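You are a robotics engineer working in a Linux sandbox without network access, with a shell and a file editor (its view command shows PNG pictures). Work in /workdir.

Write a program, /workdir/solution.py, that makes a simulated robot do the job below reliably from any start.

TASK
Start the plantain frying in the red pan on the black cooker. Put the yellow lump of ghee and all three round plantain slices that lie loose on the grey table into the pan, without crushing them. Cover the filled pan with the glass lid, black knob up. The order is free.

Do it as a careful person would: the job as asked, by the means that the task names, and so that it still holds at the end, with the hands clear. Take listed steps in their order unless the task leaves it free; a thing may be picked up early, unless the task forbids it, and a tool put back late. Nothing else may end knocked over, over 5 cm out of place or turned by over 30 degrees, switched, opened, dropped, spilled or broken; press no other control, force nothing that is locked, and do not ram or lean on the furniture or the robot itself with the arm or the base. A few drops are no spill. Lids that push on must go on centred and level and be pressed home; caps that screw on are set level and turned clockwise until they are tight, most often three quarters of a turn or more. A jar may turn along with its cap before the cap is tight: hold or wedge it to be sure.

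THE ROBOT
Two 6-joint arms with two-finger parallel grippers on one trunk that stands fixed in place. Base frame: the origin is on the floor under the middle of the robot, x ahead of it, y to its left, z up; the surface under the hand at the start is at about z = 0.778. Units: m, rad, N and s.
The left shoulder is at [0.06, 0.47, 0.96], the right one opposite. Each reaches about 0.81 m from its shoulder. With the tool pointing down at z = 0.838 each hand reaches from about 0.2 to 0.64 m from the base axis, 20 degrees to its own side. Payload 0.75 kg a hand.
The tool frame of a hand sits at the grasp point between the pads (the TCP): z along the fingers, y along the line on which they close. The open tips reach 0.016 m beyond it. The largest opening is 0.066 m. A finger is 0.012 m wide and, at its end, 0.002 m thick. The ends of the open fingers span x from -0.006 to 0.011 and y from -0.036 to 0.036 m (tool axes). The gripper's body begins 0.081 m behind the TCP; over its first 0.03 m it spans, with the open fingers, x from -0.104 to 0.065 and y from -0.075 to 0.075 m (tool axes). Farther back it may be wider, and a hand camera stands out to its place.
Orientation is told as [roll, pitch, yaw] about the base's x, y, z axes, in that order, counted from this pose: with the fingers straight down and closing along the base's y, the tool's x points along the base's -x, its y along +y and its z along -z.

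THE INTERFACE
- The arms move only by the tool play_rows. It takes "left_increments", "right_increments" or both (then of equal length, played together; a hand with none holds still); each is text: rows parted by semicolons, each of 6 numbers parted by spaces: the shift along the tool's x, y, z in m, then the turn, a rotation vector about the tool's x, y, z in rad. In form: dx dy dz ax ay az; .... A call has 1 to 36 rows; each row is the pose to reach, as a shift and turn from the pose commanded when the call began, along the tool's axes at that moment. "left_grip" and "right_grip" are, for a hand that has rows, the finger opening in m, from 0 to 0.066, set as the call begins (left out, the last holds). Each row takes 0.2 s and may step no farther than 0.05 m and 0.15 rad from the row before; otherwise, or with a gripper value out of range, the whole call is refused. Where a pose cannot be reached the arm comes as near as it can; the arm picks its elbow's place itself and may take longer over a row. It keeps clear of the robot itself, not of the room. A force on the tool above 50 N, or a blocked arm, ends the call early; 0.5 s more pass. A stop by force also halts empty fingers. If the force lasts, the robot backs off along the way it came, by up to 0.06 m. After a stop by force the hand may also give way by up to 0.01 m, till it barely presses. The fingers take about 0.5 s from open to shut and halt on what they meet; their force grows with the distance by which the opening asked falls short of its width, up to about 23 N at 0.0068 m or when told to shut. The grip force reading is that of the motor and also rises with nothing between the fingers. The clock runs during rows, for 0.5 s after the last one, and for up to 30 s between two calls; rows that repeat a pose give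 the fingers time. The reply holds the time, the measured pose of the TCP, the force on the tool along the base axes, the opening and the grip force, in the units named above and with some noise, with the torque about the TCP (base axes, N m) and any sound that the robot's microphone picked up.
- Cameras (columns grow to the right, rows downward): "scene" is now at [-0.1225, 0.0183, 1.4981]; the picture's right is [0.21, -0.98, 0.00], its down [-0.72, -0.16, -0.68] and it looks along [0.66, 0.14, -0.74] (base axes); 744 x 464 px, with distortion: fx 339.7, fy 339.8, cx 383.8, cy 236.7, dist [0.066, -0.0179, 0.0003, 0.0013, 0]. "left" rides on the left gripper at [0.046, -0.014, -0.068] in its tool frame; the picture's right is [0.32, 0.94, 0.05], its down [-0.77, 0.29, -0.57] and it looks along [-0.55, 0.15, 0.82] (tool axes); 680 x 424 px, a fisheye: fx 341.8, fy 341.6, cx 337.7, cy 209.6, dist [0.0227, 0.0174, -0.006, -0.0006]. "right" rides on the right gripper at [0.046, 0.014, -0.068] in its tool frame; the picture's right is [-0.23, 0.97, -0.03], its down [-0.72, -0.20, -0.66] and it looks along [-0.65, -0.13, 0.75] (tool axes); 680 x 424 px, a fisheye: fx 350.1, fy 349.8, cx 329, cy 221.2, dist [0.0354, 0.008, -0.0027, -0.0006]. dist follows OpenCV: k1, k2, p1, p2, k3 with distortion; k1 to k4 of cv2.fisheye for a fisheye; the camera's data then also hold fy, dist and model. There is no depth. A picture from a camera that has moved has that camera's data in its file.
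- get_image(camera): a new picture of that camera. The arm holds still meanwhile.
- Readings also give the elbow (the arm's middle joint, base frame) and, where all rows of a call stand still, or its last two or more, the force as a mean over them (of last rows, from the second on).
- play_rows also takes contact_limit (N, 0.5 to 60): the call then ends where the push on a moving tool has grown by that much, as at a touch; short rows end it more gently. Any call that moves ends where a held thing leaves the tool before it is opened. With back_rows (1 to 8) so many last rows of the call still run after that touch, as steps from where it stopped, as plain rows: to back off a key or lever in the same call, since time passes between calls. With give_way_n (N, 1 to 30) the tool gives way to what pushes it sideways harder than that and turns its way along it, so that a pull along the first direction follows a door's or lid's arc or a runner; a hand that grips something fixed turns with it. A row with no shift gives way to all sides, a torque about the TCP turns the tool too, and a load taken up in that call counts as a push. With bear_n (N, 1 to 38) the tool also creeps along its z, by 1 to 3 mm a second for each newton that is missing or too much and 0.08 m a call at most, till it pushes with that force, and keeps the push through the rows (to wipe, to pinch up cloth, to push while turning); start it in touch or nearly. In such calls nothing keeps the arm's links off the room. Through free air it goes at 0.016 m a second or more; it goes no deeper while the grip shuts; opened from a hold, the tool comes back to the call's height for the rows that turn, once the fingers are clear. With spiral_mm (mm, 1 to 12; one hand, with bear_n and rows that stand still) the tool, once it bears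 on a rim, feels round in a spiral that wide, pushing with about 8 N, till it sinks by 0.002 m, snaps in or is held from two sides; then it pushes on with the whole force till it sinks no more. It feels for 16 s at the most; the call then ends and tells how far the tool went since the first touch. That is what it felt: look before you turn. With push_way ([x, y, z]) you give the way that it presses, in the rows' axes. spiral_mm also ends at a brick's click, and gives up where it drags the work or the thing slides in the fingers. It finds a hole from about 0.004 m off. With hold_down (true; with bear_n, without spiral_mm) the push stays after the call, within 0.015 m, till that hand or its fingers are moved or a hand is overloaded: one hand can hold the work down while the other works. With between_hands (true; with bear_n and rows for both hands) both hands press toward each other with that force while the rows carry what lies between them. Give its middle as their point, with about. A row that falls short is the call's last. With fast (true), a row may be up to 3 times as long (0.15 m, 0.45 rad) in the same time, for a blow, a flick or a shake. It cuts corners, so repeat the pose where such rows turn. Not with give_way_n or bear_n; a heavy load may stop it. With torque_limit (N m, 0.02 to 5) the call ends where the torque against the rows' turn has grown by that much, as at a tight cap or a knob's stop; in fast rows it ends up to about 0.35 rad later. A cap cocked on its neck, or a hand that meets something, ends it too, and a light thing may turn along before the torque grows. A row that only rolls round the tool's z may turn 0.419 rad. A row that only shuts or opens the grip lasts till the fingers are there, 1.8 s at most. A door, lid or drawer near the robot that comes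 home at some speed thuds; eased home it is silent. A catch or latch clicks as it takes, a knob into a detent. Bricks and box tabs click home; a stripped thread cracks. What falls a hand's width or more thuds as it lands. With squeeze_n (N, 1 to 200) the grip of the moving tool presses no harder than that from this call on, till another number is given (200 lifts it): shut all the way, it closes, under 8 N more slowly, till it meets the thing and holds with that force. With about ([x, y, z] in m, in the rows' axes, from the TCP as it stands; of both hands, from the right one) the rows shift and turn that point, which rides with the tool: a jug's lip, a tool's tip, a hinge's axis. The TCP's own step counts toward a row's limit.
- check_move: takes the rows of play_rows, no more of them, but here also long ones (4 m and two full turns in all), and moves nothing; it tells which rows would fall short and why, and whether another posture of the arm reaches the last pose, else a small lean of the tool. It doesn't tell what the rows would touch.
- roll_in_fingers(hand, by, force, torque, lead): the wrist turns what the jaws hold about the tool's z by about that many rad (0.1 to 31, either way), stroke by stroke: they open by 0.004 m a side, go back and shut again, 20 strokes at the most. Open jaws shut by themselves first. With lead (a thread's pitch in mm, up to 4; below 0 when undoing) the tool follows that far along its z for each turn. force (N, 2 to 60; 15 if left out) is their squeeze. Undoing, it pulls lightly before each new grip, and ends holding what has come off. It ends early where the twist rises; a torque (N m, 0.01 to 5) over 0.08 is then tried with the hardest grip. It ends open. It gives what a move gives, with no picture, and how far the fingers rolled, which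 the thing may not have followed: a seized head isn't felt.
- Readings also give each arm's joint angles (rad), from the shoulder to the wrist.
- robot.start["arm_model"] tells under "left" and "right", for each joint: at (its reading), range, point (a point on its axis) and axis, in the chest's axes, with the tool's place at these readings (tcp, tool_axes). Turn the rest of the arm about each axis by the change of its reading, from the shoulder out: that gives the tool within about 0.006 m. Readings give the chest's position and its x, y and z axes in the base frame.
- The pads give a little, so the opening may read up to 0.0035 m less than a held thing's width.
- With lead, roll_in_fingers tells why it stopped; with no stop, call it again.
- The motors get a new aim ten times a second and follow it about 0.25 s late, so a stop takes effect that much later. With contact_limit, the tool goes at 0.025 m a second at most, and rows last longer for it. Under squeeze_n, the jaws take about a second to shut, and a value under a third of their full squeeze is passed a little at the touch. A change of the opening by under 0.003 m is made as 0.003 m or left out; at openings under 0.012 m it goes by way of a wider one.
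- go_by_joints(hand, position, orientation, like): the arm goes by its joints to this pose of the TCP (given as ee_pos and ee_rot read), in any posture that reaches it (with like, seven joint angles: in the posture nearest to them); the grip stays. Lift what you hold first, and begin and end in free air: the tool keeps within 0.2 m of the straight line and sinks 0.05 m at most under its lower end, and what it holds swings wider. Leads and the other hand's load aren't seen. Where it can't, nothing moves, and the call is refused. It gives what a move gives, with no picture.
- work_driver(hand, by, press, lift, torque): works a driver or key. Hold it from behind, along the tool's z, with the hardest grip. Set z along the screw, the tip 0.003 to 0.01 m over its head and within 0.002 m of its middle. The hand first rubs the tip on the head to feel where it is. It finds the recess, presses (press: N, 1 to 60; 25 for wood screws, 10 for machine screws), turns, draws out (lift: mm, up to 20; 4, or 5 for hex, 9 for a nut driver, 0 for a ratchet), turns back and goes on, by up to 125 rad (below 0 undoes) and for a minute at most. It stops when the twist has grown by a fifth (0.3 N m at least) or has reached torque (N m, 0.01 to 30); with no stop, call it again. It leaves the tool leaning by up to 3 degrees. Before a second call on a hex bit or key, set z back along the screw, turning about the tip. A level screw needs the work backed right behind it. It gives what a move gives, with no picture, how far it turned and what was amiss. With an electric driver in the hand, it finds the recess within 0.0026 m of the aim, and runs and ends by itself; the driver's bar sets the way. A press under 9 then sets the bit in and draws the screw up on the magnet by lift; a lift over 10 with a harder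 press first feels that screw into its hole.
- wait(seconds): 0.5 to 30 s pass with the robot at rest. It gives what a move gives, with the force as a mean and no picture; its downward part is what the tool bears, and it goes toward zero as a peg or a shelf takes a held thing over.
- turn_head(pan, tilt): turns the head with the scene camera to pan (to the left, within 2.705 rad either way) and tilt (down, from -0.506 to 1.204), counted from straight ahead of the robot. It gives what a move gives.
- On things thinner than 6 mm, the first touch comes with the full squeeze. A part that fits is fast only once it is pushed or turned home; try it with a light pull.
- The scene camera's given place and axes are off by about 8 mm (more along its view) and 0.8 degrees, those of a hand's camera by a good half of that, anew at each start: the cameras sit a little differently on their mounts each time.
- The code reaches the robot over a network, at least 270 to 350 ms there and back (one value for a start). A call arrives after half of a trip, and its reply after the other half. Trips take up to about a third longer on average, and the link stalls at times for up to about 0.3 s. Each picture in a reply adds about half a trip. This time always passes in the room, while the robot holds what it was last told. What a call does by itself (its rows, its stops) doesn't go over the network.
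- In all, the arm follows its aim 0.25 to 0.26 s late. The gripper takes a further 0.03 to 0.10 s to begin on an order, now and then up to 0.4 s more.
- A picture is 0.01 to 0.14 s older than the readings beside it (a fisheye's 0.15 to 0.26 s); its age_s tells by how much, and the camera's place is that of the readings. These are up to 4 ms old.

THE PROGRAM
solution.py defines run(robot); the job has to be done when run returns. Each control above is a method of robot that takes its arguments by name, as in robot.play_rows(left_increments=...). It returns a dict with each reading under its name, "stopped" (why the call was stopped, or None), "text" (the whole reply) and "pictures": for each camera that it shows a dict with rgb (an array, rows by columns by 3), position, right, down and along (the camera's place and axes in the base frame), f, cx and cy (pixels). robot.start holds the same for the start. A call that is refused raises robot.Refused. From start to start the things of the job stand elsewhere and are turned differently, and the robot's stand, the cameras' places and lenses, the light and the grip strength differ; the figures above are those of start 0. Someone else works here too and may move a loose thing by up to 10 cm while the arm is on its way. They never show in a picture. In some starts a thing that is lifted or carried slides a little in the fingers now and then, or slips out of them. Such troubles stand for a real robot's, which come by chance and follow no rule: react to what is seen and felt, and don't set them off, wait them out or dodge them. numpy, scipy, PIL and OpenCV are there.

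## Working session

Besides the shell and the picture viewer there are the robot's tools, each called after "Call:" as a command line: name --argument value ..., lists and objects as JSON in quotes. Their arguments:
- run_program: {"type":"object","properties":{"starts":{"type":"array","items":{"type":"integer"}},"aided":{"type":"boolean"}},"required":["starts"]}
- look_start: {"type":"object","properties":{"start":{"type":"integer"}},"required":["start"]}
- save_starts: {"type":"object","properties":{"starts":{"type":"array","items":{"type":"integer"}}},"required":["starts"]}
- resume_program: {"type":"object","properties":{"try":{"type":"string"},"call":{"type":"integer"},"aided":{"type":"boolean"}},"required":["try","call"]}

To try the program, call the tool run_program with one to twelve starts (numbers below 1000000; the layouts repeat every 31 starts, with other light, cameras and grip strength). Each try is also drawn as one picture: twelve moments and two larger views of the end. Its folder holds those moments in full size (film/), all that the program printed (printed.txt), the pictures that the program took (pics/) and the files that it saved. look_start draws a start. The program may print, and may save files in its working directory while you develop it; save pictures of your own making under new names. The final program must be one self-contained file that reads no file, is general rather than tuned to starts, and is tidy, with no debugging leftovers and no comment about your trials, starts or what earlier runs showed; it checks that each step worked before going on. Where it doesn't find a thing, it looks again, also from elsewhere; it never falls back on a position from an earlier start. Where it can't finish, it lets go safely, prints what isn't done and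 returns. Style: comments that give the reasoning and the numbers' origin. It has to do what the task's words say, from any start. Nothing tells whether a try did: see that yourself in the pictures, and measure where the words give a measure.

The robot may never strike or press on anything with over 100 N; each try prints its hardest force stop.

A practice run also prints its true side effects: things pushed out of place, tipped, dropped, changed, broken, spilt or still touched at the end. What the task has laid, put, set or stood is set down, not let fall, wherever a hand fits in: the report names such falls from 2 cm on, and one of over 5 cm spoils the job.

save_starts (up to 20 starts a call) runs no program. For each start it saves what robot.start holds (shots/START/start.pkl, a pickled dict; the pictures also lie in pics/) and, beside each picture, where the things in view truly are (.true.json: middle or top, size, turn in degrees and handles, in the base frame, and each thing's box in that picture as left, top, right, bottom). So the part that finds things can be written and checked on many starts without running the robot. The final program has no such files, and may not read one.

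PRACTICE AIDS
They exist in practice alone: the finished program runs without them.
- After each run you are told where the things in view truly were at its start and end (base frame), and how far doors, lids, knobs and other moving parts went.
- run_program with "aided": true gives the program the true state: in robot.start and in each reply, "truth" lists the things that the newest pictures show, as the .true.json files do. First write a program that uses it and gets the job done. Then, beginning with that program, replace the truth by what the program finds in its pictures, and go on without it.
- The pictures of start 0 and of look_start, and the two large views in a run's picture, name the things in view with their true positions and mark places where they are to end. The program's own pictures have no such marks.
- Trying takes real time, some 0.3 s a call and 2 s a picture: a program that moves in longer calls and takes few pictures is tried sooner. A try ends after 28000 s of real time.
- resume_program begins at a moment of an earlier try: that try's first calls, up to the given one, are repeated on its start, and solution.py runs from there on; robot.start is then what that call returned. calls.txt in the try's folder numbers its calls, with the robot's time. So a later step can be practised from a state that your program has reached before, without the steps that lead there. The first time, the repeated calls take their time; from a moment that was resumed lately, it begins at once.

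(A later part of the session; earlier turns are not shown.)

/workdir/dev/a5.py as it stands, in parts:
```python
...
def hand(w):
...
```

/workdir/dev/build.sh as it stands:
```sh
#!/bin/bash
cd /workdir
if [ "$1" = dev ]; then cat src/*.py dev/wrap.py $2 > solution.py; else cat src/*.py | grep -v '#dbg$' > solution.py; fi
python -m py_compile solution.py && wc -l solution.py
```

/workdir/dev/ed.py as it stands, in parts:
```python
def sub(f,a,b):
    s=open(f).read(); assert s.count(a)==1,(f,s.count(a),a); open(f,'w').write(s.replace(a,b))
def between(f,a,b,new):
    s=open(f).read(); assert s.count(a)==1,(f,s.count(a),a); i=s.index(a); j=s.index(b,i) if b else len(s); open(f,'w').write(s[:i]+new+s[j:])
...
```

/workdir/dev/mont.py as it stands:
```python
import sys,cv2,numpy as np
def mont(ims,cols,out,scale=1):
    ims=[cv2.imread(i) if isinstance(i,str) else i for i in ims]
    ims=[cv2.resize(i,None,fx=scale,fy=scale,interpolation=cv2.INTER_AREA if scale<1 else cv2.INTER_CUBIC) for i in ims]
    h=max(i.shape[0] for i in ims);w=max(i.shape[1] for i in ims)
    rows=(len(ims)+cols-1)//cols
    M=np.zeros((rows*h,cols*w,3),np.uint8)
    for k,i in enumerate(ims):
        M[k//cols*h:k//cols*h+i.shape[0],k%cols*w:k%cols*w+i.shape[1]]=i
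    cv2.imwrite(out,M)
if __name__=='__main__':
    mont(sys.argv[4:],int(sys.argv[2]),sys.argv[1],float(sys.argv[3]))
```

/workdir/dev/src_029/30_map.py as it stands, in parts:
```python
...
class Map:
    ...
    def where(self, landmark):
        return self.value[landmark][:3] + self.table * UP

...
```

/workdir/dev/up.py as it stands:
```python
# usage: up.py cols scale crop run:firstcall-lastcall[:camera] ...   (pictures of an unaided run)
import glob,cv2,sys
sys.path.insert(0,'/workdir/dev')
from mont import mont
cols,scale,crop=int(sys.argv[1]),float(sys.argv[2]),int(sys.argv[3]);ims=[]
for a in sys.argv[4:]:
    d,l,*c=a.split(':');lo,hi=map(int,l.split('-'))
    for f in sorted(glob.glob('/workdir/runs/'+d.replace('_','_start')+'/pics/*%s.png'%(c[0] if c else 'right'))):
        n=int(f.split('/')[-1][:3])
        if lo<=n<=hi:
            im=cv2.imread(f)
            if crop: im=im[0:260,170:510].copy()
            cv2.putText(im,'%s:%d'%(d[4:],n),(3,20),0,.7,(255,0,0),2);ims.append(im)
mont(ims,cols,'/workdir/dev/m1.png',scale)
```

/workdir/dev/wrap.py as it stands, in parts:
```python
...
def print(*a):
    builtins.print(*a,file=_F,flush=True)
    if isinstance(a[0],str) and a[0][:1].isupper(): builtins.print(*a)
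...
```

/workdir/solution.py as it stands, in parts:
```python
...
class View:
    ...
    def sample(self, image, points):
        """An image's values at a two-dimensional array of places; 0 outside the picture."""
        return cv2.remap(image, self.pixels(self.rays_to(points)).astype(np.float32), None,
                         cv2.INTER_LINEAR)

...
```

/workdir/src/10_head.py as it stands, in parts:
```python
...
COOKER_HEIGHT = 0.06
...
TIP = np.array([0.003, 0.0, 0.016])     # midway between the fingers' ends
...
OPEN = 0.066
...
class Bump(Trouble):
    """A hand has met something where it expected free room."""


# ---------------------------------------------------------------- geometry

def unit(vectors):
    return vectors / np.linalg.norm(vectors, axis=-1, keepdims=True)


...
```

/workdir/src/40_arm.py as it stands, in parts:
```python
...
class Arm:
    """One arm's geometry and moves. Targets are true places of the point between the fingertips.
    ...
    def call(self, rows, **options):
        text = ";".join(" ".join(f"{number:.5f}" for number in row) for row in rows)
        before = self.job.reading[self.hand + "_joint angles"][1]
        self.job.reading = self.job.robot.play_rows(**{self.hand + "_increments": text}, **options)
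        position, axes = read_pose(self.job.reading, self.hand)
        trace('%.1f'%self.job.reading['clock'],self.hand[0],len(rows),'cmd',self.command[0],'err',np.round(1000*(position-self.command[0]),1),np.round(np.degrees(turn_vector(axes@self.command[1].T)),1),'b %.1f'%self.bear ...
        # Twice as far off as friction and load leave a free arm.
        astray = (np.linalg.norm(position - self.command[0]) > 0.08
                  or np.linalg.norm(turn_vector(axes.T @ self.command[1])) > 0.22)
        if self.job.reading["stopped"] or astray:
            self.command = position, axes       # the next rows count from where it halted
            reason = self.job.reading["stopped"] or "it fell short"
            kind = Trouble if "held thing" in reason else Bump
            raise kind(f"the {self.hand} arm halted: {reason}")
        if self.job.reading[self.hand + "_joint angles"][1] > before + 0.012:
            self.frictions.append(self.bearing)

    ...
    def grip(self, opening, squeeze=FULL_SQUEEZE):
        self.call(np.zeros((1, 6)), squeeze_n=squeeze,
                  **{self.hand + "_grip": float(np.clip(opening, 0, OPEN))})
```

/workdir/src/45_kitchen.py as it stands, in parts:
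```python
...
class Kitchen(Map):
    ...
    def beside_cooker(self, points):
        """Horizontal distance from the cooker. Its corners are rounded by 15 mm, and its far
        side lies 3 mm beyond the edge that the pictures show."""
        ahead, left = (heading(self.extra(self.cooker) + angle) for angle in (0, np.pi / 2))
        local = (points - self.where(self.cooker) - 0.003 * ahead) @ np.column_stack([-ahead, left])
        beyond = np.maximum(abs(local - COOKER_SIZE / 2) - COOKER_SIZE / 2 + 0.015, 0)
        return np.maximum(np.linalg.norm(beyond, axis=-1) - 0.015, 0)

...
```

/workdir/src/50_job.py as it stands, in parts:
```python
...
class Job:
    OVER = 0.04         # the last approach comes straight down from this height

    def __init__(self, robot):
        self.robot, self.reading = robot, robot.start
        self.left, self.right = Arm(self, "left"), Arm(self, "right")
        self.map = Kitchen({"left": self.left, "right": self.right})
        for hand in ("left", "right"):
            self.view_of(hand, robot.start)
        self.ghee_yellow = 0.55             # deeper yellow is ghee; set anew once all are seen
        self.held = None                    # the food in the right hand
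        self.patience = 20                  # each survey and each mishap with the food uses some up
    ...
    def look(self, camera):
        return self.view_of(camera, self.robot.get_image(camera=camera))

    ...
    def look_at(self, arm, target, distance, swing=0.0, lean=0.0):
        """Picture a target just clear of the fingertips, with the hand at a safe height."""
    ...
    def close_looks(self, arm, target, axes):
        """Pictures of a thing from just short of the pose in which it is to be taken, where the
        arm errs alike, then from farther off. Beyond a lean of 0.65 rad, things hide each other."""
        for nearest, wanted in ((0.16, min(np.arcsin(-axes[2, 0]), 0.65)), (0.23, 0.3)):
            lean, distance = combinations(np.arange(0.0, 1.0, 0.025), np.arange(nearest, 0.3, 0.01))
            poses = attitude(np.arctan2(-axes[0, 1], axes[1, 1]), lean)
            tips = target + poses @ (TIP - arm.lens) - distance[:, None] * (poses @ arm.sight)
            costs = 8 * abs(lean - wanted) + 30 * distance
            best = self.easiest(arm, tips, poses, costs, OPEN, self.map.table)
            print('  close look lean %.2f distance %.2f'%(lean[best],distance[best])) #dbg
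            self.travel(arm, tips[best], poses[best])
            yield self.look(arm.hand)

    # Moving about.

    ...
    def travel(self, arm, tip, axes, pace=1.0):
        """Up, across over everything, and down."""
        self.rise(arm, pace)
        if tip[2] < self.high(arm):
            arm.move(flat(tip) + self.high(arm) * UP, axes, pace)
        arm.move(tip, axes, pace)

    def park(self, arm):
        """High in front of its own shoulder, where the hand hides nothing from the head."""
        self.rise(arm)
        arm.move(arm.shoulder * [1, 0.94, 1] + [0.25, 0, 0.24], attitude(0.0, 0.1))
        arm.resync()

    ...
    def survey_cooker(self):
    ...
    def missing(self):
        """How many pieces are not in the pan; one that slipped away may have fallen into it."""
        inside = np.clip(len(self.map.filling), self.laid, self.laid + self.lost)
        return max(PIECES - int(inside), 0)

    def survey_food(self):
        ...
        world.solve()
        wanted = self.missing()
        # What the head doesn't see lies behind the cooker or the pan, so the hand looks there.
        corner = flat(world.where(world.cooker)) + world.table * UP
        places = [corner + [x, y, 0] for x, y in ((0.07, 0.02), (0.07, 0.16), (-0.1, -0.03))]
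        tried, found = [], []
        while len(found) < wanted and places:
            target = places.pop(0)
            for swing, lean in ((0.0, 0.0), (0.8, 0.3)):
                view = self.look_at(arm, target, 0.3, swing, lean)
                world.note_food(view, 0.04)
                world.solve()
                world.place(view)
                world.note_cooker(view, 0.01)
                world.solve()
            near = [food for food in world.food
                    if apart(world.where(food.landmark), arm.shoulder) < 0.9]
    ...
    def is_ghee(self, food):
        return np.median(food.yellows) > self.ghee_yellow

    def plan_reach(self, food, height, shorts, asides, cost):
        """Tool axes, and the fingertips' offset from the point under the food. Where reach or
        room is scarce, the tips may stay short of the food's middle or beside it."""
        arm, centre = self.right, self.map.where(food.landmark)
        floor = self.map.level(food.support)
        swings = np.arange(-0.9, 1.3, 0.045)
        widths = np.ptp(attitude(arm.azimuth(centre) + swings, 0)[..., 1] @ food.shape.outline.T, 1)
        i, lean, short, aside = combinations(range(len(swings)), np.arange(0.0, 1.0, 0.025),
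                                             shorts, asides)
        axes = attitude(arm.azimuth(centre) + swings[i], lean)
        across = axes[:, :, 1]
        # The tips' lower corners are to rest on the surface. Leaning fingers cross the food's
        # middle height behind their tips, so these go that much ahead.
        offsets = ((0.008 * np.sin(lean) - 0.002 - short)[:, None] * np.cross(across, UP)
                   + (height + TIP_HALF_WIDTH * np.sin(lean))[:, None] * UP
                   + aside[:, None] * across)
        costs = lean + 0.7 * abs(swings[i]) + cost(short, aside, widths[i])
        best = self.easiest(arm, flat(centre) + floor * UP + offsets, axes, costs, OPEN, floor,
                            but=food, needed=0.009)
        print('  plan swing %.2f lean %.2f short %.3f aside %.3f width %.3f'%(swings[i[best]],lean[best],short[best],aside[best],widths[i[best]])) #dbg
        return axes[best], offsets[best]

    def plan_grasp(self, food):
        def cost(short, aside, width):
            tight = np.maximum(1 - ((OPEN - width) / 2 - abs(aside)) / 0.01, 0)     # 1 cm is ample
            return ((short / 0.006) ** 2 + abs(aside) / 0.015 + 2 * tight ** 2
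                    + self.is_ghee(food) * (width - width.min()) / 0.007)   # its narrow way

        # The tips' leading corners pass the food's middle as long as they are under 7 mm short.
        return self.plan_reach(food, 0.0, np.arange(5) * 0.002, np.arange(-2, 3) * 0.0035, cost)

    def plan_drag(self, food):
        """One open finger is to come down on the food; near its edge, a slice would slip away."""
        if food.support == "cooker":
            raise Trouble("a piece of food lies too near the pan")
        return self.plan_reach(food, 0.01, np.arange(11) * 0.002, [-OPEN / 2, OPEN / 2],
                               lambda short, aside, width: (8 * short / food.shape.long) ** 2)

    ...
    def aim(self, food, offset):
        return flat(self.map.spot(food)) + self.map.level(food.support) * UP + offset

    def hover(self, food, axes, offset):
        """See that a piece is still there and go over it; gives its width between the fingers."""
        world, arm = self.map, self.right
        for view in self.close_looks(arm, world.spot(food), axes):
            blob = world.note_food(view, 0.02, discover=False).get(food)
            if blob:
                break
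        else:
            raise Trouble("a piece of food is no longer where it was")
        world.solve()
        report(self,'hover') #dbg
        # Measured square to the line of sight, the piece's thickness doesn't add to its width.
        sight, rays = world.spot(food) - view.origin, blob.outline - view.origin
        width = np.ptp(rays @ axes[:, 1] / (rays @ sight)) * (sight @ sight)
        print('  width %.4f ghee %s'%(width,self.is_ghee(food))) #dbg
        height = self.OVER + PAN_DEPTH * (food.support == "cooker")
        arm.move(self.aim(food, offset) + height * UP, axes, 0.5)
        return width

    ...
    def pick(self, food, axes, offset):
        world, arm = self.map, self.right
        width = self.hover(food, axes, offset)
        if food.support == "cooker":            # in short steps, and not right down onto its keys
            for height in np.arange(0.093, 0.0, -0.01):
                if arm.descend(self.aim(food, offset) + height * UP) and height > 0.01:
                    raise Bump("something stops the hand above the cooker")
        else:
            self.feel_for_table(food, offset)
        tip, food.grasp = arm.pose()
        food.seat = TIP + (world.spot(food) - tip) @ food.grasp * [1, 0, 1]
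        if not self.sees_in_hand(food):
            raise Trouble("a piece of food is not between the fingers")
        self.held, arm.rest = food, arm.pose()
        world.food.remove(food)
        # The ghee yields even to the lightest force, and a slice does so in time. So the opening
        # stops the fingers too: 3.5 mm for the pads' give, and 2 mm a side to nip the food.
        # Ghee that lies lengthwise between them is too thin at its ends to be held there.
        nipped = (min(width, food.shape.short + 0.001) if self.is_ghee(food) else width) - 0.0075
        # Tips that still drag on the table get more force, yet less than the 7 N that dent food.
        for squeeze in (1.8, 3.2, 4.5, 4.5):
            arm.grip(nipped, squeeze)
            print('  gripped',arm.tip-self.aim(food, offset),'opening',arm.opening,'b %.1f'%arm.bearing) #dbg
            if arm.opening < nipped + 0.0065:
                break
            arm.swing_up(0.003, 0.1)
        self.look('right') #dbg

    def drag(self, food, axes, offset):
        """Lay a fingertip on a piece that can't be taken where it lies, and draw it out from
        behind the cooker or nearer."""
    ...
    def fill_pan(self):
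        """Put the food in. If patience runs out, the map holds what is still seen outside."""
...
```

View /workdir/dev/m1.png

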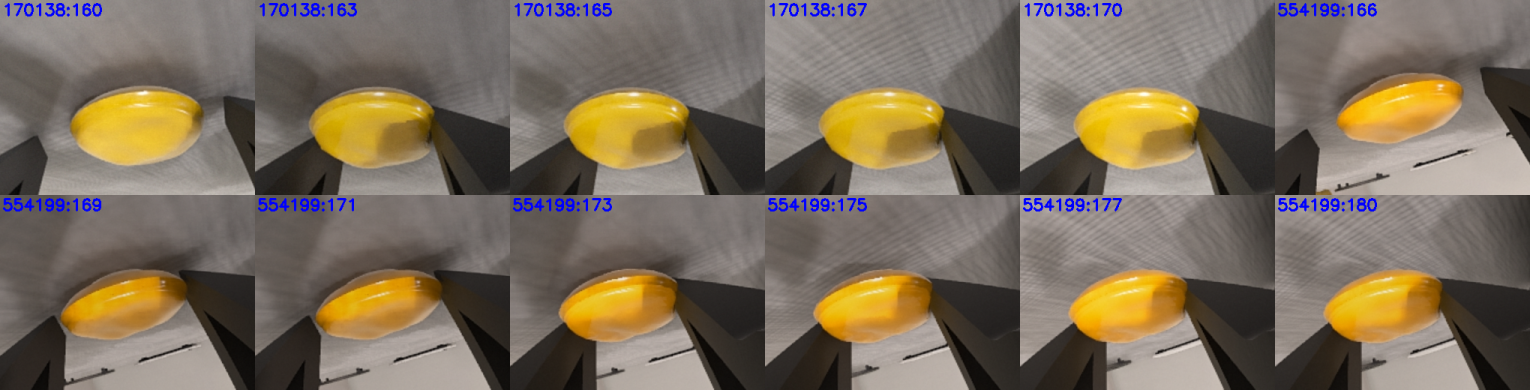

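```bash
cd /workdir && cp -r src dev/src_031 && cd dev && cat ed.py && python - <<'E'
from ed import *
sub(H,'''    """A hand has met something where it expected free room."""
''','''    """A hand has met something where it expected free room."""


class Slip(Trouble):
    """The robot reports that a held thing has left the hand."""
''')
sub(A,'kind = Trouble if "held thing"','kind = Slip if "held thing"')
sub(J,'''        # The ghee yields even to the lightest force, and a slice does so in time. So the opening
        # stops the fingers too: 3.5 mm for the pads' give, and 2 mm a side to nip the food.
        # Ghee that lies lengthwise between them is too thin at its ends to be held there.
        nipped = (min(width, food.shape.short + 0.001) if self.is_ghee(food) else width) - 0.0075
        # Tips that still drag on the table get more force, yet less than the 7 N that dent food.
        for squeeze in (1.8, 3.2, 4.5, 4.5):
            arm.grip(nipped, squeeze)
            print('  gripped',arm.tip-self.aim(food, offset),'opening',arm.opening,'b %.1f'%arm.bearing) #dbg
            if arm.opening < nipped + 0.0065:
                break
''','''        # The ghee yields even to the lightest force, and a slice does so in time. So the opening
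        # stops the fingers too: 3.5 mm for the pads' give, and 2 mm a side to nip a slice.
        nipped, slack = width - 0.0075, 0.0065
        if self.is_ghee(food):
            # It hardly pushes back, so it needs 3.5 mm a side, reached before the hand rises.
            # Lying lengthwise between the fingers, it is too thin at its ends to be held there.
            nipped, slack = min(width, food.shape.short + 0.001) - 0.0105, 0.002
        # Tips that still drag on the table get more force, yet less than the 7 N that dent food.
        for squeeze in (1.8, 3.2, 4.5, 4.5, 4.5):
            with contextlib.suppress(Slip):     # also reported when the tips come unstuck
                arm.grip(nipped, squeeze)
            print('  gripped',arm.tip-self.aim(food, offset),'opening',arm.opening,'b %.1f'%arm.bearing) #dbg
            if arm.opening < nipped + slack:
                break
''')
sub(J,'''            self.travel(arm, tips[best], poses[best])
            yield self.look(arm.hand)
''','''            self.travel(arm, tips[best], poses[best])
            yield self.look(arm.hand)
        yield self.look_at(arm, target, 0.3, *self.ASIDE)
''')
sub(J,'''    OVER = 0.04         # the last approach comes straight down from this height
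''','''    OVER = 0.04         # the last approach comes straight down from this height
    ASIDE = 0.8, 0.3    # with this swing and lean, the right hand sees behind the cooker
''')
sub(J,'for swing, lean in ((0.0, 0.0), (0.8, 0.3)):','for swing, lean in ((0.0, 0.0), self.ASIDE):')
E
cd .. && ls shots | tr '\n' ' '; sed -n 160,172p runs/031_start623844/calls.txt
cat > dev/resume.py <<'E'
_run0=run
def _run(robot):
    job=Job(robot);job.laid=3;job.patience=10
    job.survey_cooker();job.fill_pan();job.park(job.right);print('Missing',job.missing())
class _Fresh:
    def __init__(s,r):
        s.r=r;s.Refused=r.Refused;s.start=dict(r.wait(seconds=.5));s.start['arm_model']=MODEL
        s.start['pictures']={c:r.get_image(camera=c)['pictures'][c] for c in ('left','right')}
        s.start.setdefault('chest position',CHEST)
    def __getattr__(s,n): return getattr(s.r,n)
def run(robot): _run0(_Fresh(robot))
E
```

```text
def sub(f,a,b):
    s=open(f).read(); assert s.count(a)==1,(f,s.count(a),a); open(f,'w').write(s.replace(a,b))
def between(f,a,b,new):
    s=open(f).read(); assert s.count(a)==1,(f,s.count(a),a); i=s.index(a); j=s.index(b,i) if b else len(s); open(f,'w').write(s[:i]+new+s[j:])
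H,V,M,A,K,J=('/workdir/src/'+n+'.py' for n in '10_head 20_view 30_map 40_arm 45_kitchen 50_job'.split())
0 1 10 11 112 12 13 14 15 16 17 18 19 2 20 21 22 23 24 25 26 27 28 29 3 30 31 4 45 5 50 6 7 8 81 9 160 248.8 s play_rows
161 250.8 s play_rows
162 252.9 s play_rows
163 253.2 s get_image
164 254.6 s play_rows
165 255.7 s play_rows
166 257.7 s play_rows
167 259.2 s play_rows
168 262.2 s play_rows
169 262.6 s get_image
170 267.0 s play_rows
171 268.0 s go_by_joints
172 268.4 s get_image
```

Call:
save_starts --starts '[623844]'

```text
shots/623844: start.pkl, pics/000_scene.true.json, pics/000_right.true.json, pics/000_left.true.json
```

```bash
cd /workdir && python - <<'E'
import pickle,numpy as np
s=pickle.load(open('shots/623844/start.pkl','rb'))
def pl(x):
    if isinstance(x,dict): return {k:pl(v) for k,v in x.items()}
    return x.tolist() if isinstance(x,np.ndarray) else x
open('dev/resume2.py','w').write('MODEL=%r\nCHEST=%r\n'%(pl(s['arm_model']),pl(s['chest position']))+open('dev/resume.py').read())
E
dev/build.sh dev dev/resume2.py; python -m pyflakes solution.py 2>/dev/null | head
```

```text
1784 solution.py
```

Call:
resume_program --try "031_start623844" --call 172 --aided true

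```text
start 623844: the program ran to its end; ended at 718 s after 269 calls; force stops 0; side effects: none; picture: runs/036_start623844/film.png
truly, at the start (base frame, m): ghee lump middle [0.621, -0.208, 0.786]; red kadai pan middle [0.397, 0.009, 0.883], turned -179.0 degrees; plantain slice middle [0.618, -0.288, 0.783]; plantain slice middle [0.593, -0.358, 0.784]; plantain slice middle [0.676, -0.249, 0.783]; glass pan lid middle [0.409, 0.425, 0.808], turned -154.0 degrees; lock key middle [0.298, -0.19, 0.837], slid to -0.0 (shut 0.0, open 0.001); timer key middle [0.323, -0.192, 0.837], slid to -0.0 (shut 0.0, open 0.001); down key middle [0.346, -0.193, 0.837], slid to -0.0 (shut 0.0, open 0.001); induction cooker middle [0.405, -0.039, 0.808], turned -2.0 degrees; up key middle [0.46, -0.198, 0.837], slid to -0.0 (shut 0.0, open 0.001); menu key middle [0.484, -0.199, 0.837], slid to -0.0 (shut 0.0, open 0.001); power key middle [0.51, -0.2, 0.837], slid to -0.0 (shut 0.0, open 0.001); induction cooker cord middle [0.434, 0.419, 0.804]
truly, at the end (base frame, m): ghee lump middle [0.577, -0.221, 0.787]; red kadai pan middle [0.397, 0.009, 0.883], turned -179.0 degrees; plantain slice middle [0.432, -0.015, 0.847]; plantain slice middle [0.371, -0.035, 0.848]; plantain slice middle [0.371, 0.042, 0.847]; glass pan lid middle [0.409, 0.425, 0.808], turned -154.0 degrees; socket switch middle [0.42, 0.776, 0.968], turned to 8.0 degrees (shut -8.0, open 8.0); induction cooker cord middle [0.434, 0.419, 0.804]; induction cooker plug middle [0.494, 0.771, 0.968], turned -2.0 degrees; down key middle [0.346, -0.193, 0.837], slid to -0.0 (shut 0.0, open 0.001); timer key middle [0.323, -0.192, 0.837], slid to -0.0 (shut 0.0, open 0.001); lock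 key middle [0.298, -0.19, 0.837], slid to -0.0 (shut 0.0, open 0.001)
truly, parts that move: lock key slides from 0 (shut) to 1 (open) mm: -0 at the start, -0 to -0 on the way, -0 at the end; timer key slides from 0 (shut) to 1 (open) mm: -0 at the start, -0 to -0 on the way, -0 at the end; down key slides from 0 (shut) to 1 (open) mm: -0 at the start, -0 to -0 on the way, -0 at the end; up key slides from 0 (shut) to 1 (open) mm: -0 at the start, -0 to -0 on the way, -0 at the end; menu key slides from 0 (shut) to 1 (open) mm: -0 at the start, -0 to -0 on the way, -0 at the end; power key slides from 0 (shut) to 1 (open) mm: -0 at the start, -0 to -0 on the way, -0 at the end; socket switch turns from -8 (shut) to 8 (open) degrees: 8 at the start, 8 to 8 on the way, 8 at the end
Looking again: a piece of food is not between the fingers.
Looking again: a piece of food is not between the fingers.
Looking again: a piece of food is not between the fingers.
Looking again: a piece of food is not between the fingers.
Looking again: a piece of food is not between the fingers.
Missing 1
```

```bash
cd /workdir && grep -v '^      \.' runs/036_start623844/trace.txt | grep -E 'plan|report|width|touch|eased|holds|Looking|close look|easiest|new food' | head -36 | cut -c1-200; ls runs/036_start623844/pics | grep right.png | head -20 | tr '\n' ' '; python dev/up.py 6 0.75 1 036_623844:215-300
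```

```text
  new food right table [ 0.5789 -0.2259  0.7872] 39/56 y0.89
  report survey table 3.7 corner [-3.4 -1.3  3.5] pan [-0.3 -0.5  5. ] [ 0.2 -6.   0.7]
  easiest cost 1.33 room 0.0159 0.1552
  plan swing -0.85 lean 0.00 short 0.000 aside 0.000 width 0.040
  easiest cost 5.26 room 0.0210 0.2906
  close look lean 0.00 distance 0.16
  easiest cost 7.36 room 0.0173 0.3520
  close look lean 0.25 distance 0.23
  report hover table 4.0 corner [-3.6 -1.6  3.7] pan [-0.4 -0.7  5.2] [ 0.2 -6.4  1. ]
  width 0.0252 ghee True
  touch at [-0.0011 -0.0006 -0.0044] b 5.4
  touch at [-0.0021 -0.0012  0.0003] b 4.7
  eased [-0.0001  0.0004  0.0005] b -1.9
  holds: share 0.18 opening 0.0660
Looking again: a piece of food is not between the fingers.
  new food right table [ 0.5773 -0.2221  0.7831] 40/57 y0.89
  report survey table -0.6 corner [-4.2 -4.3 -0.5] pan [-2.  -0.6  2.8] [-0.1 -1.7 -3.6]
  easiest cost 2.08 room 0.0112 0.1552
  plan swing -0.76 lean 0.00 short 0.000 aside 0.000 width 0.043
  easiest cost 5.33 room 0.0170 0.2907
  close look lean 0.00 distance 0.16
  easiest cost 7.58 room 0.0169 0.3597
  close look lean 0.23 distance 0.23
  report hover table -0.5 corner [-4.2 -4.4 -0.5] pan [-2.  -0.7  2.8] [-0.1 -2.  -3.5]
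  width 0.0273 ghee True
  touch at [0.0001 0.0007 0.0001] b 6.1
  eased [0.0003 0.0006 0.0008] b -0.2
  holds: share 0.00 opening 0.0660
Looking again: a piece of food is not between the fingers.
  new food right table [ 0.576  -0.2222  0.7835] 40/57 y0.88
  report survey table -0.4 corner [-4.8 -4.8 -0.3] pan [-2.4 -1.1  3. ] [-0.9 -1.6 -3.4]
  easiest cost 2.16 room 0.0118 0.1552
  plan swing -0.81 lean 0.00 short 0.000 aside -0.004 width 0.042
  easiest cost 5.50 room 0.0148 0.2908
  close look lean 0.00 distance 0.16
  easiest cost 7.63 room 0.0160 0.3598
210_right.png 216_right.png 221_right.png 227_right.png 231_right.png 234_right.png 239_right.png 242_right.png 248_right.png 253_right.png 273_right.png 278_right.png 284_right.png 288_right.png 292_right.png 297_right.png 300_right.png 305_right.png 311_right.png 321_right.png 
```

View /workdir/dev/m1.png

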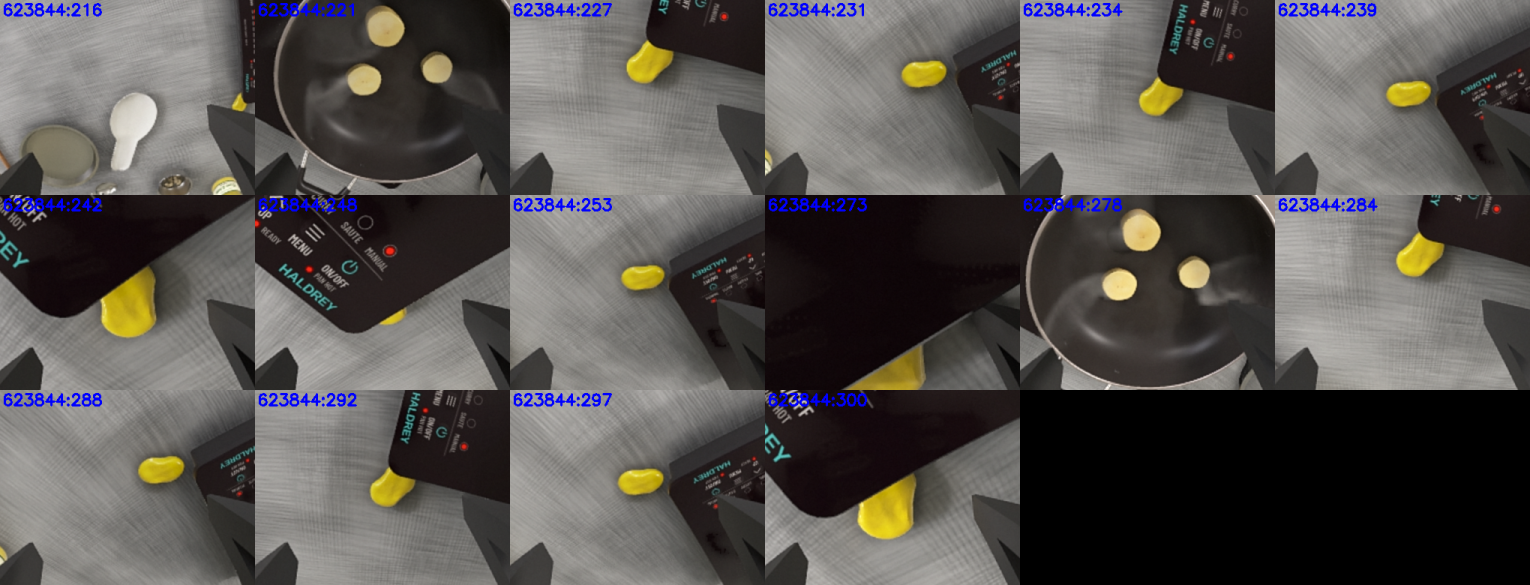

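```bash
cd /workdir/dev && python - <<'E'
from ed import *
sub(J,'''        costs = lean + 0.7 * abs(swings[i]) + cost(short, aside, widths[i])
''','''        sights = offsets + axes @ (arm.lens - TIP)
        at_top = centre + sights * np.minimum(COOKER_HEIGHT / sights[:, 2:], 1)
        hidden = (self.map.beside_cooker(at_top) == 0) & (food.support == "table")
        costs = lean + 0.7 * abs(swings[i]) + cost(short, aside, widths[i], hidden)
''')
sub(J,'''        def cost(short, aside, width):
            tight = np.maximum(1 - ((OPEN - width) / 2 - abs(aside)) / 0.01, 0)     # 1 cm is ample
            return ((short / 0.006) ** 2 + abs(aside) / 0.015 + 2 * tight ** 2
                    + self.is_ghee(food) * (width - width.min()) / 0.007)   # its narrow way
''','''        def cost(short, aside, width, hidden):
            tight = np.maximum(1 - ((OPEN - width) / 2 - abs(aside)) / 0.01, 0)     # 1 cm is ample
            return ((short / 0.006) ** 2 + abs(aside) / 0.015 + 2 * tight ** 2
                    + self.is_ghee(food) * (width - width.min()) / 0.007    # its narrow way
                    + np.where(hidden, np.inf, 0))      # the camera has to see past the cooker
''')
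sub(J,'lambda short, aside, width: (8 * short','lambda short, *_: (8 * short')
sub(J,'''        width = np.ptp(rays @ axes[:, 1] / (rays @ sight)) * (sight @ sight)
''','''        width = np.ptp(rays @ axes[:, 1] / (rays @ sight)) * (sight @ sight)
        if abs(unit(sight) @ axes[:, 1]) > 0.25:        # seen from aside, it is foreshortened
            width = np.ptp(food.shape.outline @ axes[:, 1])
''')
E
cd .. && dev/build.sh dev dev/resume2.py; python - <<'E'
import pickle,sys,numpy as np
sys.path.insert(0,'/workdir/dev');import final_031 as S
o=[]
for i in range(31):
    s=pickle.load(open('/workdir/shots/%d/start.pkl'%i,'rb'))
    class J: reading=s
    o.append(S.Arm(J,'right').sight[1])
print(np.round(o,2))
E
```

```text
1790 solution.py
[-0.11 -0.07 -0.09 -0.17 -0.16 -0.06 -0.14 -0.07 -0.09 -0.06 -0.12 -0.1
 -0.1  -0.07 -0.06 -0.09 -0.12 -0.06 -0.12 -0.08 -0.08 -0.1  -0.09 -0.09
 -0.1  -0.11 -0.06 -0.08 -0.11 -0.15 -0.06]
```

Call:
resume_program --try "031_start623844" --call 172 --aided true

```text
start 623844: the program ran to its end; ended at 486 s after 144 calls; force stops 0; side effects: none; picture: runs/037_start623844/film.png
truly, at the start (base frame, m): ghee lump middle [0.621, -0.208, 0.786]; red kadai pan middle [0.397, 0.009, 0.883], turned -179.0 degrees; plantain slice middle [0.618, -0.288, 0.783]; plantain slice middle [0.593, -0.358, 0.784]; plantain slice middle [0.676, -0.249, 0.783]; glass pan lid middle [0.409, 0.425, 0.808], turned -154.0 degrees; lock key middle [0.298, -0.19, 0.837], slid to -0.0 (shut 0.0, open 0.001); timer key middle [0.323, -0.192, 0.837], slid to -0.0 (shut 0.0, open 0.001); down key middle [0.346, -0.193, 0.837], slid to -0.0 (shut 0.0, open 0.001); induction cooker middle [0.405, -0.039, 0.808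], turned -2.0 degrees; up key middle [0.46, -0.198, 0.837], slid to -0.0 (shut 0.0, open 0.001); menu key middle [0.484, -0.199, 0.837], slid to -0.0 (shut 0.0, open 0.001); power key middle [0.51, -0.2, 0.837], slid to -0.0 (shut 0.0, open 0.001); induction cooker cord middle [0.434, 0.419, 0.804]
truly, at the end (base frame, m): ghee lump middle [0.597, -0.271, 0.787]; red kadai pan middle [0.397, 0.009, 0.883], turned -179.0 degrees; plantain slice middle [0.432, -0.015, 0.847]; plantain slice middle [0.371, -0.035, 0.848]; plantain slice middle [0.371, 0.042, 0.847]; glass pan lid middle [0.409, 0.425, 0.808], turned -154.0 degrees; socket switch middle [0.42, 0.776, 0.968], turned to 8.0 degrees (shut -8.0, open 8.0); induction cooker cord middle [0.434, 0.419, 0.804]; induction cooker plug middle [0.494, 0.771, 0.968], turned -2.0 degrees; down key middle [0.346, -0.193, 0.837], slid to -0.0 (shut 0.0, open 0.001); timer key middle [0.323, -0.192, 0.837], slid to -0.0 (shut 0.0, open 0.001); lock key middle [0.298, -0.19, 0.837], slid to -0.0 (shut 0.0, open 0.001)
truly, parts that move: lock key slides from 0 (shut) to 1 (open) mm: -0 at the start, -0 to -0 on the way, -0 at the end; timer key slides from 0 (shut) to 1 (open) mm: -0 at the start, -0 to -0 on the way, -0 at the end; down key slides from 0 (shut) to 1 (open) mm: -0 at the start, -0 to -0 on the way, -0 at the end; up key slides from 0 (shut) to 1 (open) mm: -0 at the start, -0 to -0 on the way, -0 at the end; menu key slides from 0 (shut) to 1 (open) mm: -0 at the start, -0 to -0 on the way, -0 at the end; power key slides from 0 (shut) to 1 (open) mm: -0 at the start, -0 to -0 on the way, -0 at the end; socket switch turns from -8 (shut) to 8 (open) degrees: 8 at the start, 8 to 8 on the way, 8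 at the end
Looking again: the right arm halted: stopped in row 1 (right hand): the held thing left the tool; the commanded pose is now the measured one.
Looking again: the fingers missed a piece of food.
Looking again: no more food is seen.
Missing 1
```

```bash
cd /workdir && grep -v '^      \.' runs/037_start623844/trace.txt | grep -E 'plan|report|width|touch|eased|holds|Looking|gripped|drawn|new food' | cut -c1-160; grep -A14 'share.*0.066' runs/037_start623844/trace.txt | cut -c1-130 | head -24; python dev/up.py 7 0.62 1 037_623844:240-420
```

```text
  new food right table [ 0.5797 -0.2291  0.7869] 39/55 y0.88
  report survey table 2.9 corner [-2.9 -3.4  2.9] pan [ 1.8 -0.9  2.8] [ 1.  -9.2 -0.2]
  plan swing 0.72 lean 0.23 short 0.000 aside -0.033 width 0.054
  report hover table 3.9 corner [-5.7 -4.6  4.1] pan [-0.7 -2.4  4.2] [-2.2 -5.1  0.7]
  width 0.0545 ghee True
  drawn from [0.0032 0.0019 0.0012] b 2.7
  drawn [ 0.0208 -0.0522 -0.0029] b 2.5
  new food right table [ 0.5958 -0.2765  0.7868] 37/57 y0.88
  report survey table 2.6 corner [-5.3 -4.7  2.6] pan [-0.8 -2.2  3.5] [-2.  -5.9  0.5]
  plan swing -0.58 lean 0.03 short 0.000 aside 0.000 width 0.036
  report hover table 2.9 corner [-6.1 -5.2  3. ] pan [-1.5 -2.7  4. ] [-3.1 -5.3  0.8]
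  width 0.0356 ghee True
  touch at [-0.     -0.0004 -0.0028] b 4.1
  eased [-0.0019 -0.0003  0.0012] b -1.3
  holds: share 1.00 opening 0.0660
  gripped [-0.0003  0.0005  0.0016] opening 0.0268 b -0.9
Looking again: the right arm halted: stopped in row 1 (right hand): the held thing left the tool; the commanded pose is now the measured one.
  holds: share 0.17 opening 0.0248
Looking again: the fingers missed a piece of food.
  new food right table [ 0.9708 -0.5013  0.7835] 25/46 y0.21
  report survey table 0.6 corner [-5.5 -6.7  1.1] pan [-1.5 -2.7  2.8]
Looking again: no more food is seen.
  new food right table [ 0.5998 -0.2768  0.7846] 37/67 y0.84
  report survey table 0.8 corner [-5.9 -6.9  0.9] pan [-2.  -2.9  3. ] [-1.3 -5.9 -1.7]
  holds: share 1.00 opening 0.0660
      . 373.7 r 1 cmd [ 0.6058 -0.2666  0.816 ] err [ -4.8  -2.  -19.8] [-0.7  1.9  0.1] b -0.9 w 0.0268 1.2 q [0.358, 0.97, 0.0, 
  gripped [-0.0003  0.0005  0.0016] opening 0.0268 b -0.9
  [pic 19 call 69 right]
      . 375.2 r 6 cmd [ 0.612  -0.2642  0.8462] err [-12.2  -4.6 -51.2] [-1.8  4.9  0.1] b 0.2 w 0.0248 0.0 q [0.358, 0.97, 0.0, 0
Looking again: the right arm halted: stopped in row 1 (right hand): the held thing left the tool; the commanded pose is now the me
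      . 377.2 r 6 cmd [ 0.6071 -0.2661  0.8252] err [ -4.4  -1.9 -18.3] [-0.6  1.9  0. ] b -3.3 w 0.0248 0.0 q [0.358, 0.951, 0.0,
      . 379.2 r 6 cmd [ 0.6129 -0.2639  0.8554] err [ -3.6  -1.5 -18.2] [-0.6  1.7  0. ] b -5.0 w 0.0248 0.0 q [0.358, 0.897, 0.0,
  [pic 20 call 73 right]
  holds: share 0.17 opening 0.0248
      . 380.9 r 1 cmd [ 0.6129 -0.2639  0.8554] err [ -2.2  -0.8 -14.6] [-0.3  1.1  0.1] b -3.9 w 0.066 0.1 q [0.356, 0.89, 0.0, 0
Looking again: the fingers missed a piece of food.
      . 382.0 r 1 cmd [ 0.6129 -0.2639  0.8554] err [ -2.2  -0.8 -14.5] [-0.3  1.1  0.1] b -4.2 w 0.066 0.0 q [0.356, 0.89, 0.0, 0
      . 384.2 r 7 cmd [ 0.6214 -0.2607  0.9462] err [ -0.7  -0.2 -14.2] [-0.3  1.3  0.1] b -3.7 w 0.066 0.0 q [0.358, 0.737, 0.0, 
      . 385.6 r 3 cmd [ 0.6203 -0.261   1.0283] err [-2.  -0.2  0.4] [ 0.1 -0.6 -0.2] b 2.4 w 0.066 0.0 q [0.358, 0.747, 0.0, 0.55
```

View /workdir/dev/m1.png

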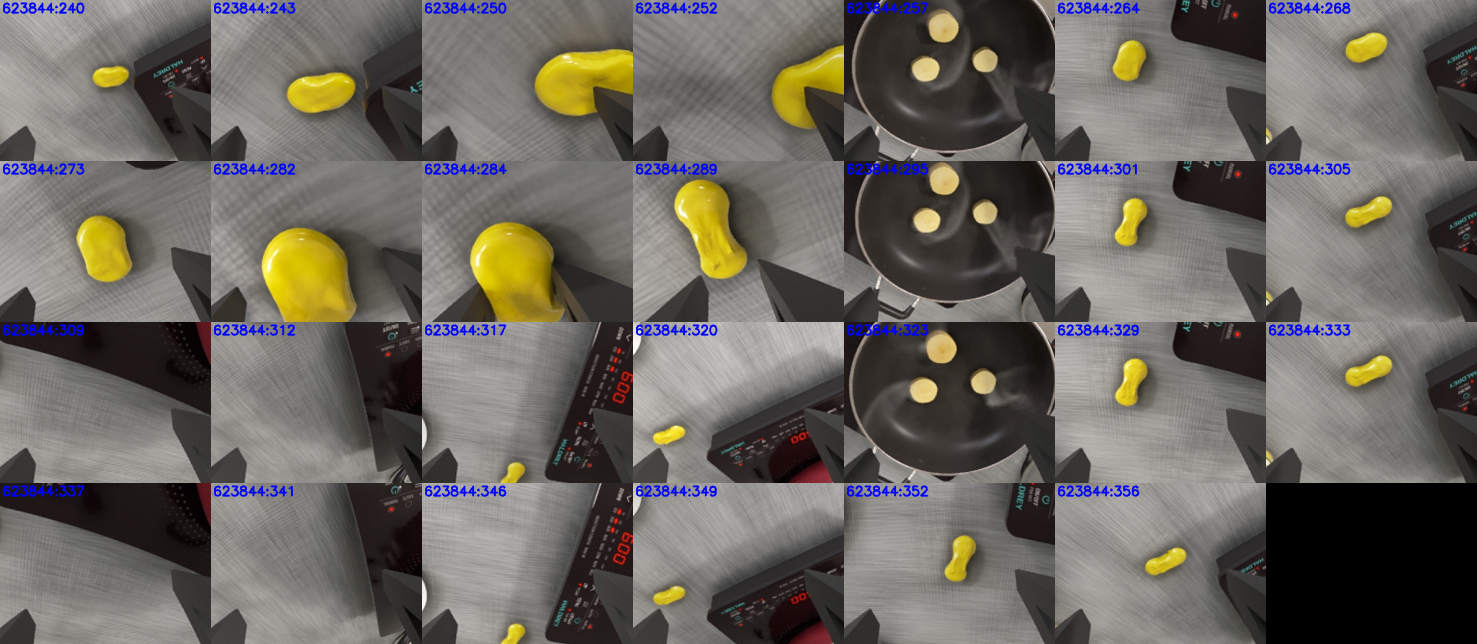

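```bash
cd /workdir/dev && python - <<'E'
from ed import *
sub(J,'cost(short, aside, widths[i], hidden)','cost(short, aside, widths[i], lean, hidden)')
between(J,'        def cost(short, aside, width, hidden):','''
        # The tips' leading corners''','''        def cost(short, aside, width, lean, hidden):
            tight = np.maximum(1 - ((OPEN - width) / 2 - abs(aside)) / 0.01, 0)     # 1 cm is ample
            # The ghee is taken its narrow way. The fingers taper by 0.3 rad, so only when they
            # lean well beyond that does it bulge over their edges and rest on them.
            loose = (width - width.min()) / 0.007 + 12 * np.maximum(0.65 - lean, 0) ** 2
            return ((short / 0.006) ** 2 + abs(aside) / 0.015 + 2 * tight ** 2
                    + self.is_ghee(food) * loose
                    + np.where(hidden, np.inf, 0))      # the camera has to see past the cooker
''')
E
cd .. && dev/build.sh dev dev/resume2.py
```

```text
1793 solution.py
```

Call:
resume_program --try "031_start623844" --call 172 --aided true

```text
start 623844: the program ran to its end; ended at 460 s after 126 calls; force stops 0; side effects: none; picture: runs/038_start623844/film.png
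truly, at the start (base frame, m): ghee lump middle [0.621, -0.208, 0.786]; red kadai pan middle [0.397, 0.009, 0.883], turned -179.0 degrees; plantain slice middle [0.618, -0.288, 0.783]; plantain slice middle [0.593, -0.358, 0.784]; plantain slice middle [0.676, -0.249, 0.783]; glass pan lid middle [0.409, 0.425, 0.808], turned -154.0 degrees; lock key middle [0.298, -0.19, 0.837], slid to -0.0 (shut 0.0, open 0.001); timer key middle [0.323, -0.192, 0.837], slid to -0.0 (shut 0.0, open 0.001); down key middle [0.346, -0.193, 0.837], slid to -0.0 (shut 0.0, open 0.001); induction cooker middle [0.405, -0.039, 0.808], turned -2.0 degrees; up key middle [0.46, -0.198, 0.837], slid to -0.0 (shut 0.0, open 0.001); menu key middle [0.484, -0.199, 0.837], slid to -0.0 (shut 0.0, open 0.001); power key middle [0.51, -0.2, 0.837], slid to -0.0 (shut 0.0, open 0.001); induction cooker cord middle [0.434, 0.419, 0.804]
truly, at the end (base frame, m): ghee lump middle [0.417, 0.046, -80.156]; red kadai pan middle [0.397, 0.009, 0.883], turned -179.0 degrees; plantain slice middle [0.432, -0.015, 0.847]; plantain slice middle [0.371, -0.035, 0.848]; plantain slice middle [0.371, 0.042, 0.847]; glass pan lid middle [0.409, 0.425, 0.808], turned -154.0 degrees; socket switch middle [0.42, 0.776, 0.968], turned to 8.0 degrees (shut -8.0, open 8.0); induction cooker cord middle [0.434, 0.419, 0.804]; induction cooker plug middle [0.494, 0.771, 0.968], turned -2.0 degrees
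truly, parts that move: lock key slides from 0 (shut) to 1 (open) mm: -0 at the start, -0 to -0 on the way, -0 at the end; timer key slides from 0 (shut) to 1 (open) mm: -0 at the start, -0 to -0 on the way, -0 at the end; down key slides from 0 (shut) to 1 (open) mm: -0 at the start, -0 to -0 on the way, -0 at the end; up key slides from 0 (shut) to 1 (open) mm: -0 at the start, -0 to -0 on the way, -0 at the end; menu key slides from 0 (shut) to 1 (open) mm: -0 at the start, -0 to -0 on the way, -0 at the end; power key slides from 0 (shut) to 1 (open) mm: -0 at the start, -0 to -0 on the way, -0 at the end; socket switch turns from -8 (shut) to 8 (open) degrees: 8 at the start, 8 to 8 on the way, 8 at the end
Looking again: the right arm halted: stopped in row 1 (right hand): the held thing left the tool; the commanded pose is now the measured one.
Missing 0
```

```bash
cd /workdir; grep -v '^      \.' runs/038_start623844/trace.txt | grep -E 'plan|width|eased|holds|Looking|gripped|drawn|lay at|release' | cut -c1-160; python dev/up.py 7 0.62 1 038_623844:268-420; dev/build.sh; awk 'length>100' solution.py; grep -c dbg solution.py; diff dev/final_031.py solution.py
```

```text
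  plan swing 0.72 lean 0.23 short 0.000 aside -0.033 width 0.054
  width 0.0544 ghee True
  drawn from [-0.0004  0.0002  0.001 ] b 1.8
  drawn [ 0.0209 -0.0526 -0.    ] b 1.3
  plan swing 0.72 lean 0.25 short 0.000 aside -0.033 width 0.054
  width 0.0540 ghee True
  drawn from [-0.0002  0.0014  0.0011] b 3.4
  drawn [ 0.0214 -0.0493 -0.0026] b 2.7
  plan swing 0.27 lean 0.53 short 0.000 aside 0.000 width 0.048
  width 0.0488 ghee True
  eased [-0.0003 -0.0012  0.0004] b 0.5
  holds: share 1.00 opening 0.0655
  gripped [ 0.0009 -0.0022  0.0008] opening 0.0307 b -0.1
Looking again: the right arm halted: stopped in row 1 (right hand): the held thing left the tool; the commanded pose is now the measured one.
  holds: share 1.00 opening 0.0266
  lay at [0.022  0.0381 0.    ] swing -0.20 lean 0.60 tilt 0.07
  holds: share 1.00 opening 0.0266
  release at [-0.0017 -0.      0.    ] b 1.8
1702 solution.py
0
50a51,54
> class Slip(Trouble):
>     """The robot reports that a held thing has left the hand."""
> 
> 
711c715
<             kind = Trouble if "held thing" in reason else Bump
---
>             kind = Slip if "held thing" in reason else Bump
1048a1053
>     ASIDE = 0.8, 0.3    # with this swing and lean, the right hand sees behind the cooker
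1101a1107
>         yield self.look_at(arm, target, 0.3, *self.ASIDE)
1240c1246
<             for swing, lean in ((0.0, 0.0), (0.8, 0.3)):
---
>             for swing, lean in ((0.0, 0.0), self.ASIDE):
1280c1286,1289
<         costs = lean + 0.7 * abs(swings[i]) + cost(short, aside, widths[i])
---
>         sights = offsets + axes @ (arm.lens - TIP)
>         at_top = centre + sights * np.minimum(COOKER_HEIGHT / sights[:, 2:], 1)
>         hidden = (self.map.beside_cooker(at_top) == 0) & (food.support == "table")
>         costs = lean + 0.7 * abs(swings[i]) + cost(short, aside, widths[i], lean, hidden)
1286c1295
<         def cost(short, aside, width):
---
>         def cost(short, aside, width, lean, hidden):
1287a1297,1299
>             # The ghee is taken its narrow way. The fingers taper by 0.3 rad, so only when they
>             # lean well beyond that does it bulge over their edges and rest on them.
>             loose = (width - width.min()) / 0.007 + 12 * np.maximum(0.65 - lean, 0) ** 2
1289c1301,1302
<                     + self.is_ghee(food) * (width - width.min()) / 0.007)   # its narrow way
---
>                     + self.is_ghee(food) * loose
>                     + np.where(hidden, np.inf, 0))      # the camera has to see past the cooker
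1299c1312
<                                lambda short, aside, width: (8 * short / food.shape.long) ** 2)
---
>                                lambda short, *_: (8 * short / food.shape.long) ** 2)
1325a1339,1340
>         if abs(unit(sight) @ axes[:, 1]) > 0.25:        # seen from aside, it is foreshortened
>             width = np.ptp(food.shape.outline @ axes[:, 1])
1368,1370c1383,1388
<         # stops the fingers too: 3.5 mm for the pads' give, and 2 mm a side to nip the food.
<         # Ghee that lies lengthwise between them is too thin at its ends to be held there.
<         nipped = (min(width, food.shape.short + 0.001) if self.is_ghee(food) else width) - 0.0075
---
>         # stops the fingers too: 3.5 mm for the pads' give, and 2 mm a side to nip a slice.
>         nipped, slack = width - 0.0075, 0.0065
>         if self.is_ghee(food):
>             # It hardly pushes back, so it needs 3.5 mm a side, reached before the hand rises.
>             # Lying lengthwise between the fingers, it is too thin at its ends to be held there.
>             nipped, slack = min(width, food.shape.short + 0.001) - 0.0105, 0.002
1372,1374c1390,1393
<         for squeeze in (1.8, 3.2, 4.5, 4.5):
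<             arm.grip(nipped, squeeze)
<             if arm.opening < nipped + 0.0065:
---
>         for squeeze in (1.8, 3.2, 4.5, 4.5, 4.5):
>             with contextlib.suppress(Slip):     # also reported when the tips come unstuck
>                 arm.grip(nipped, squeeze)
>             if arm.opening < nipped + slack:
```

View /workdir/dev/m1.png

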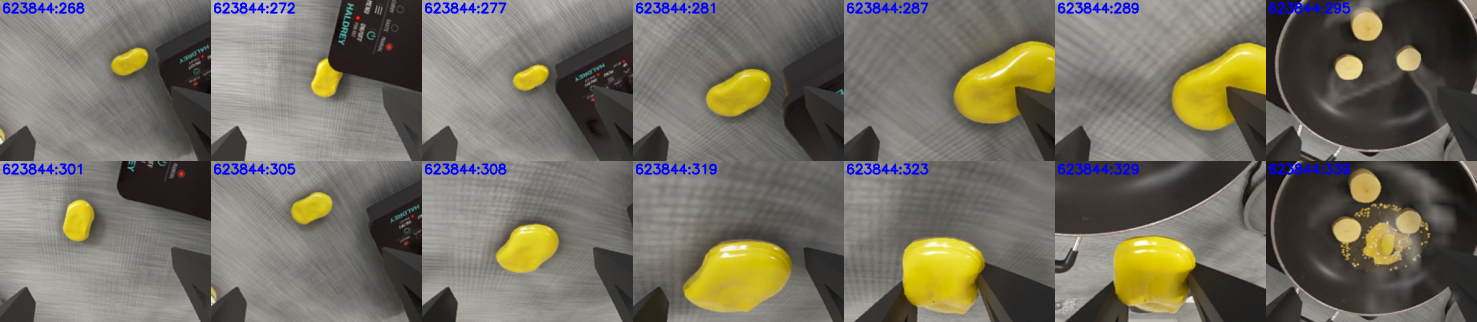

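```bash
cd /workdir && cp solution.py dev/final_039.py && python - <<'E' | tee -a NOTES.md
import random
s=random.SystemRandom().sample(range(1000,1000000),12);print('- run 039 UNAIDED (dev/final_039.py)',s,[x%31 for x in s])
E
```

```text
- run 039 UNAIDED (dev/final_039.py) [99777, 115852, 536866, 482382, 42290, 609676, 300483, 211881, 407020, 495573, 991611, 488393] [19, 5, 8, 22, 6, 30, 0, 27, 21, 7, 14, 19]
```

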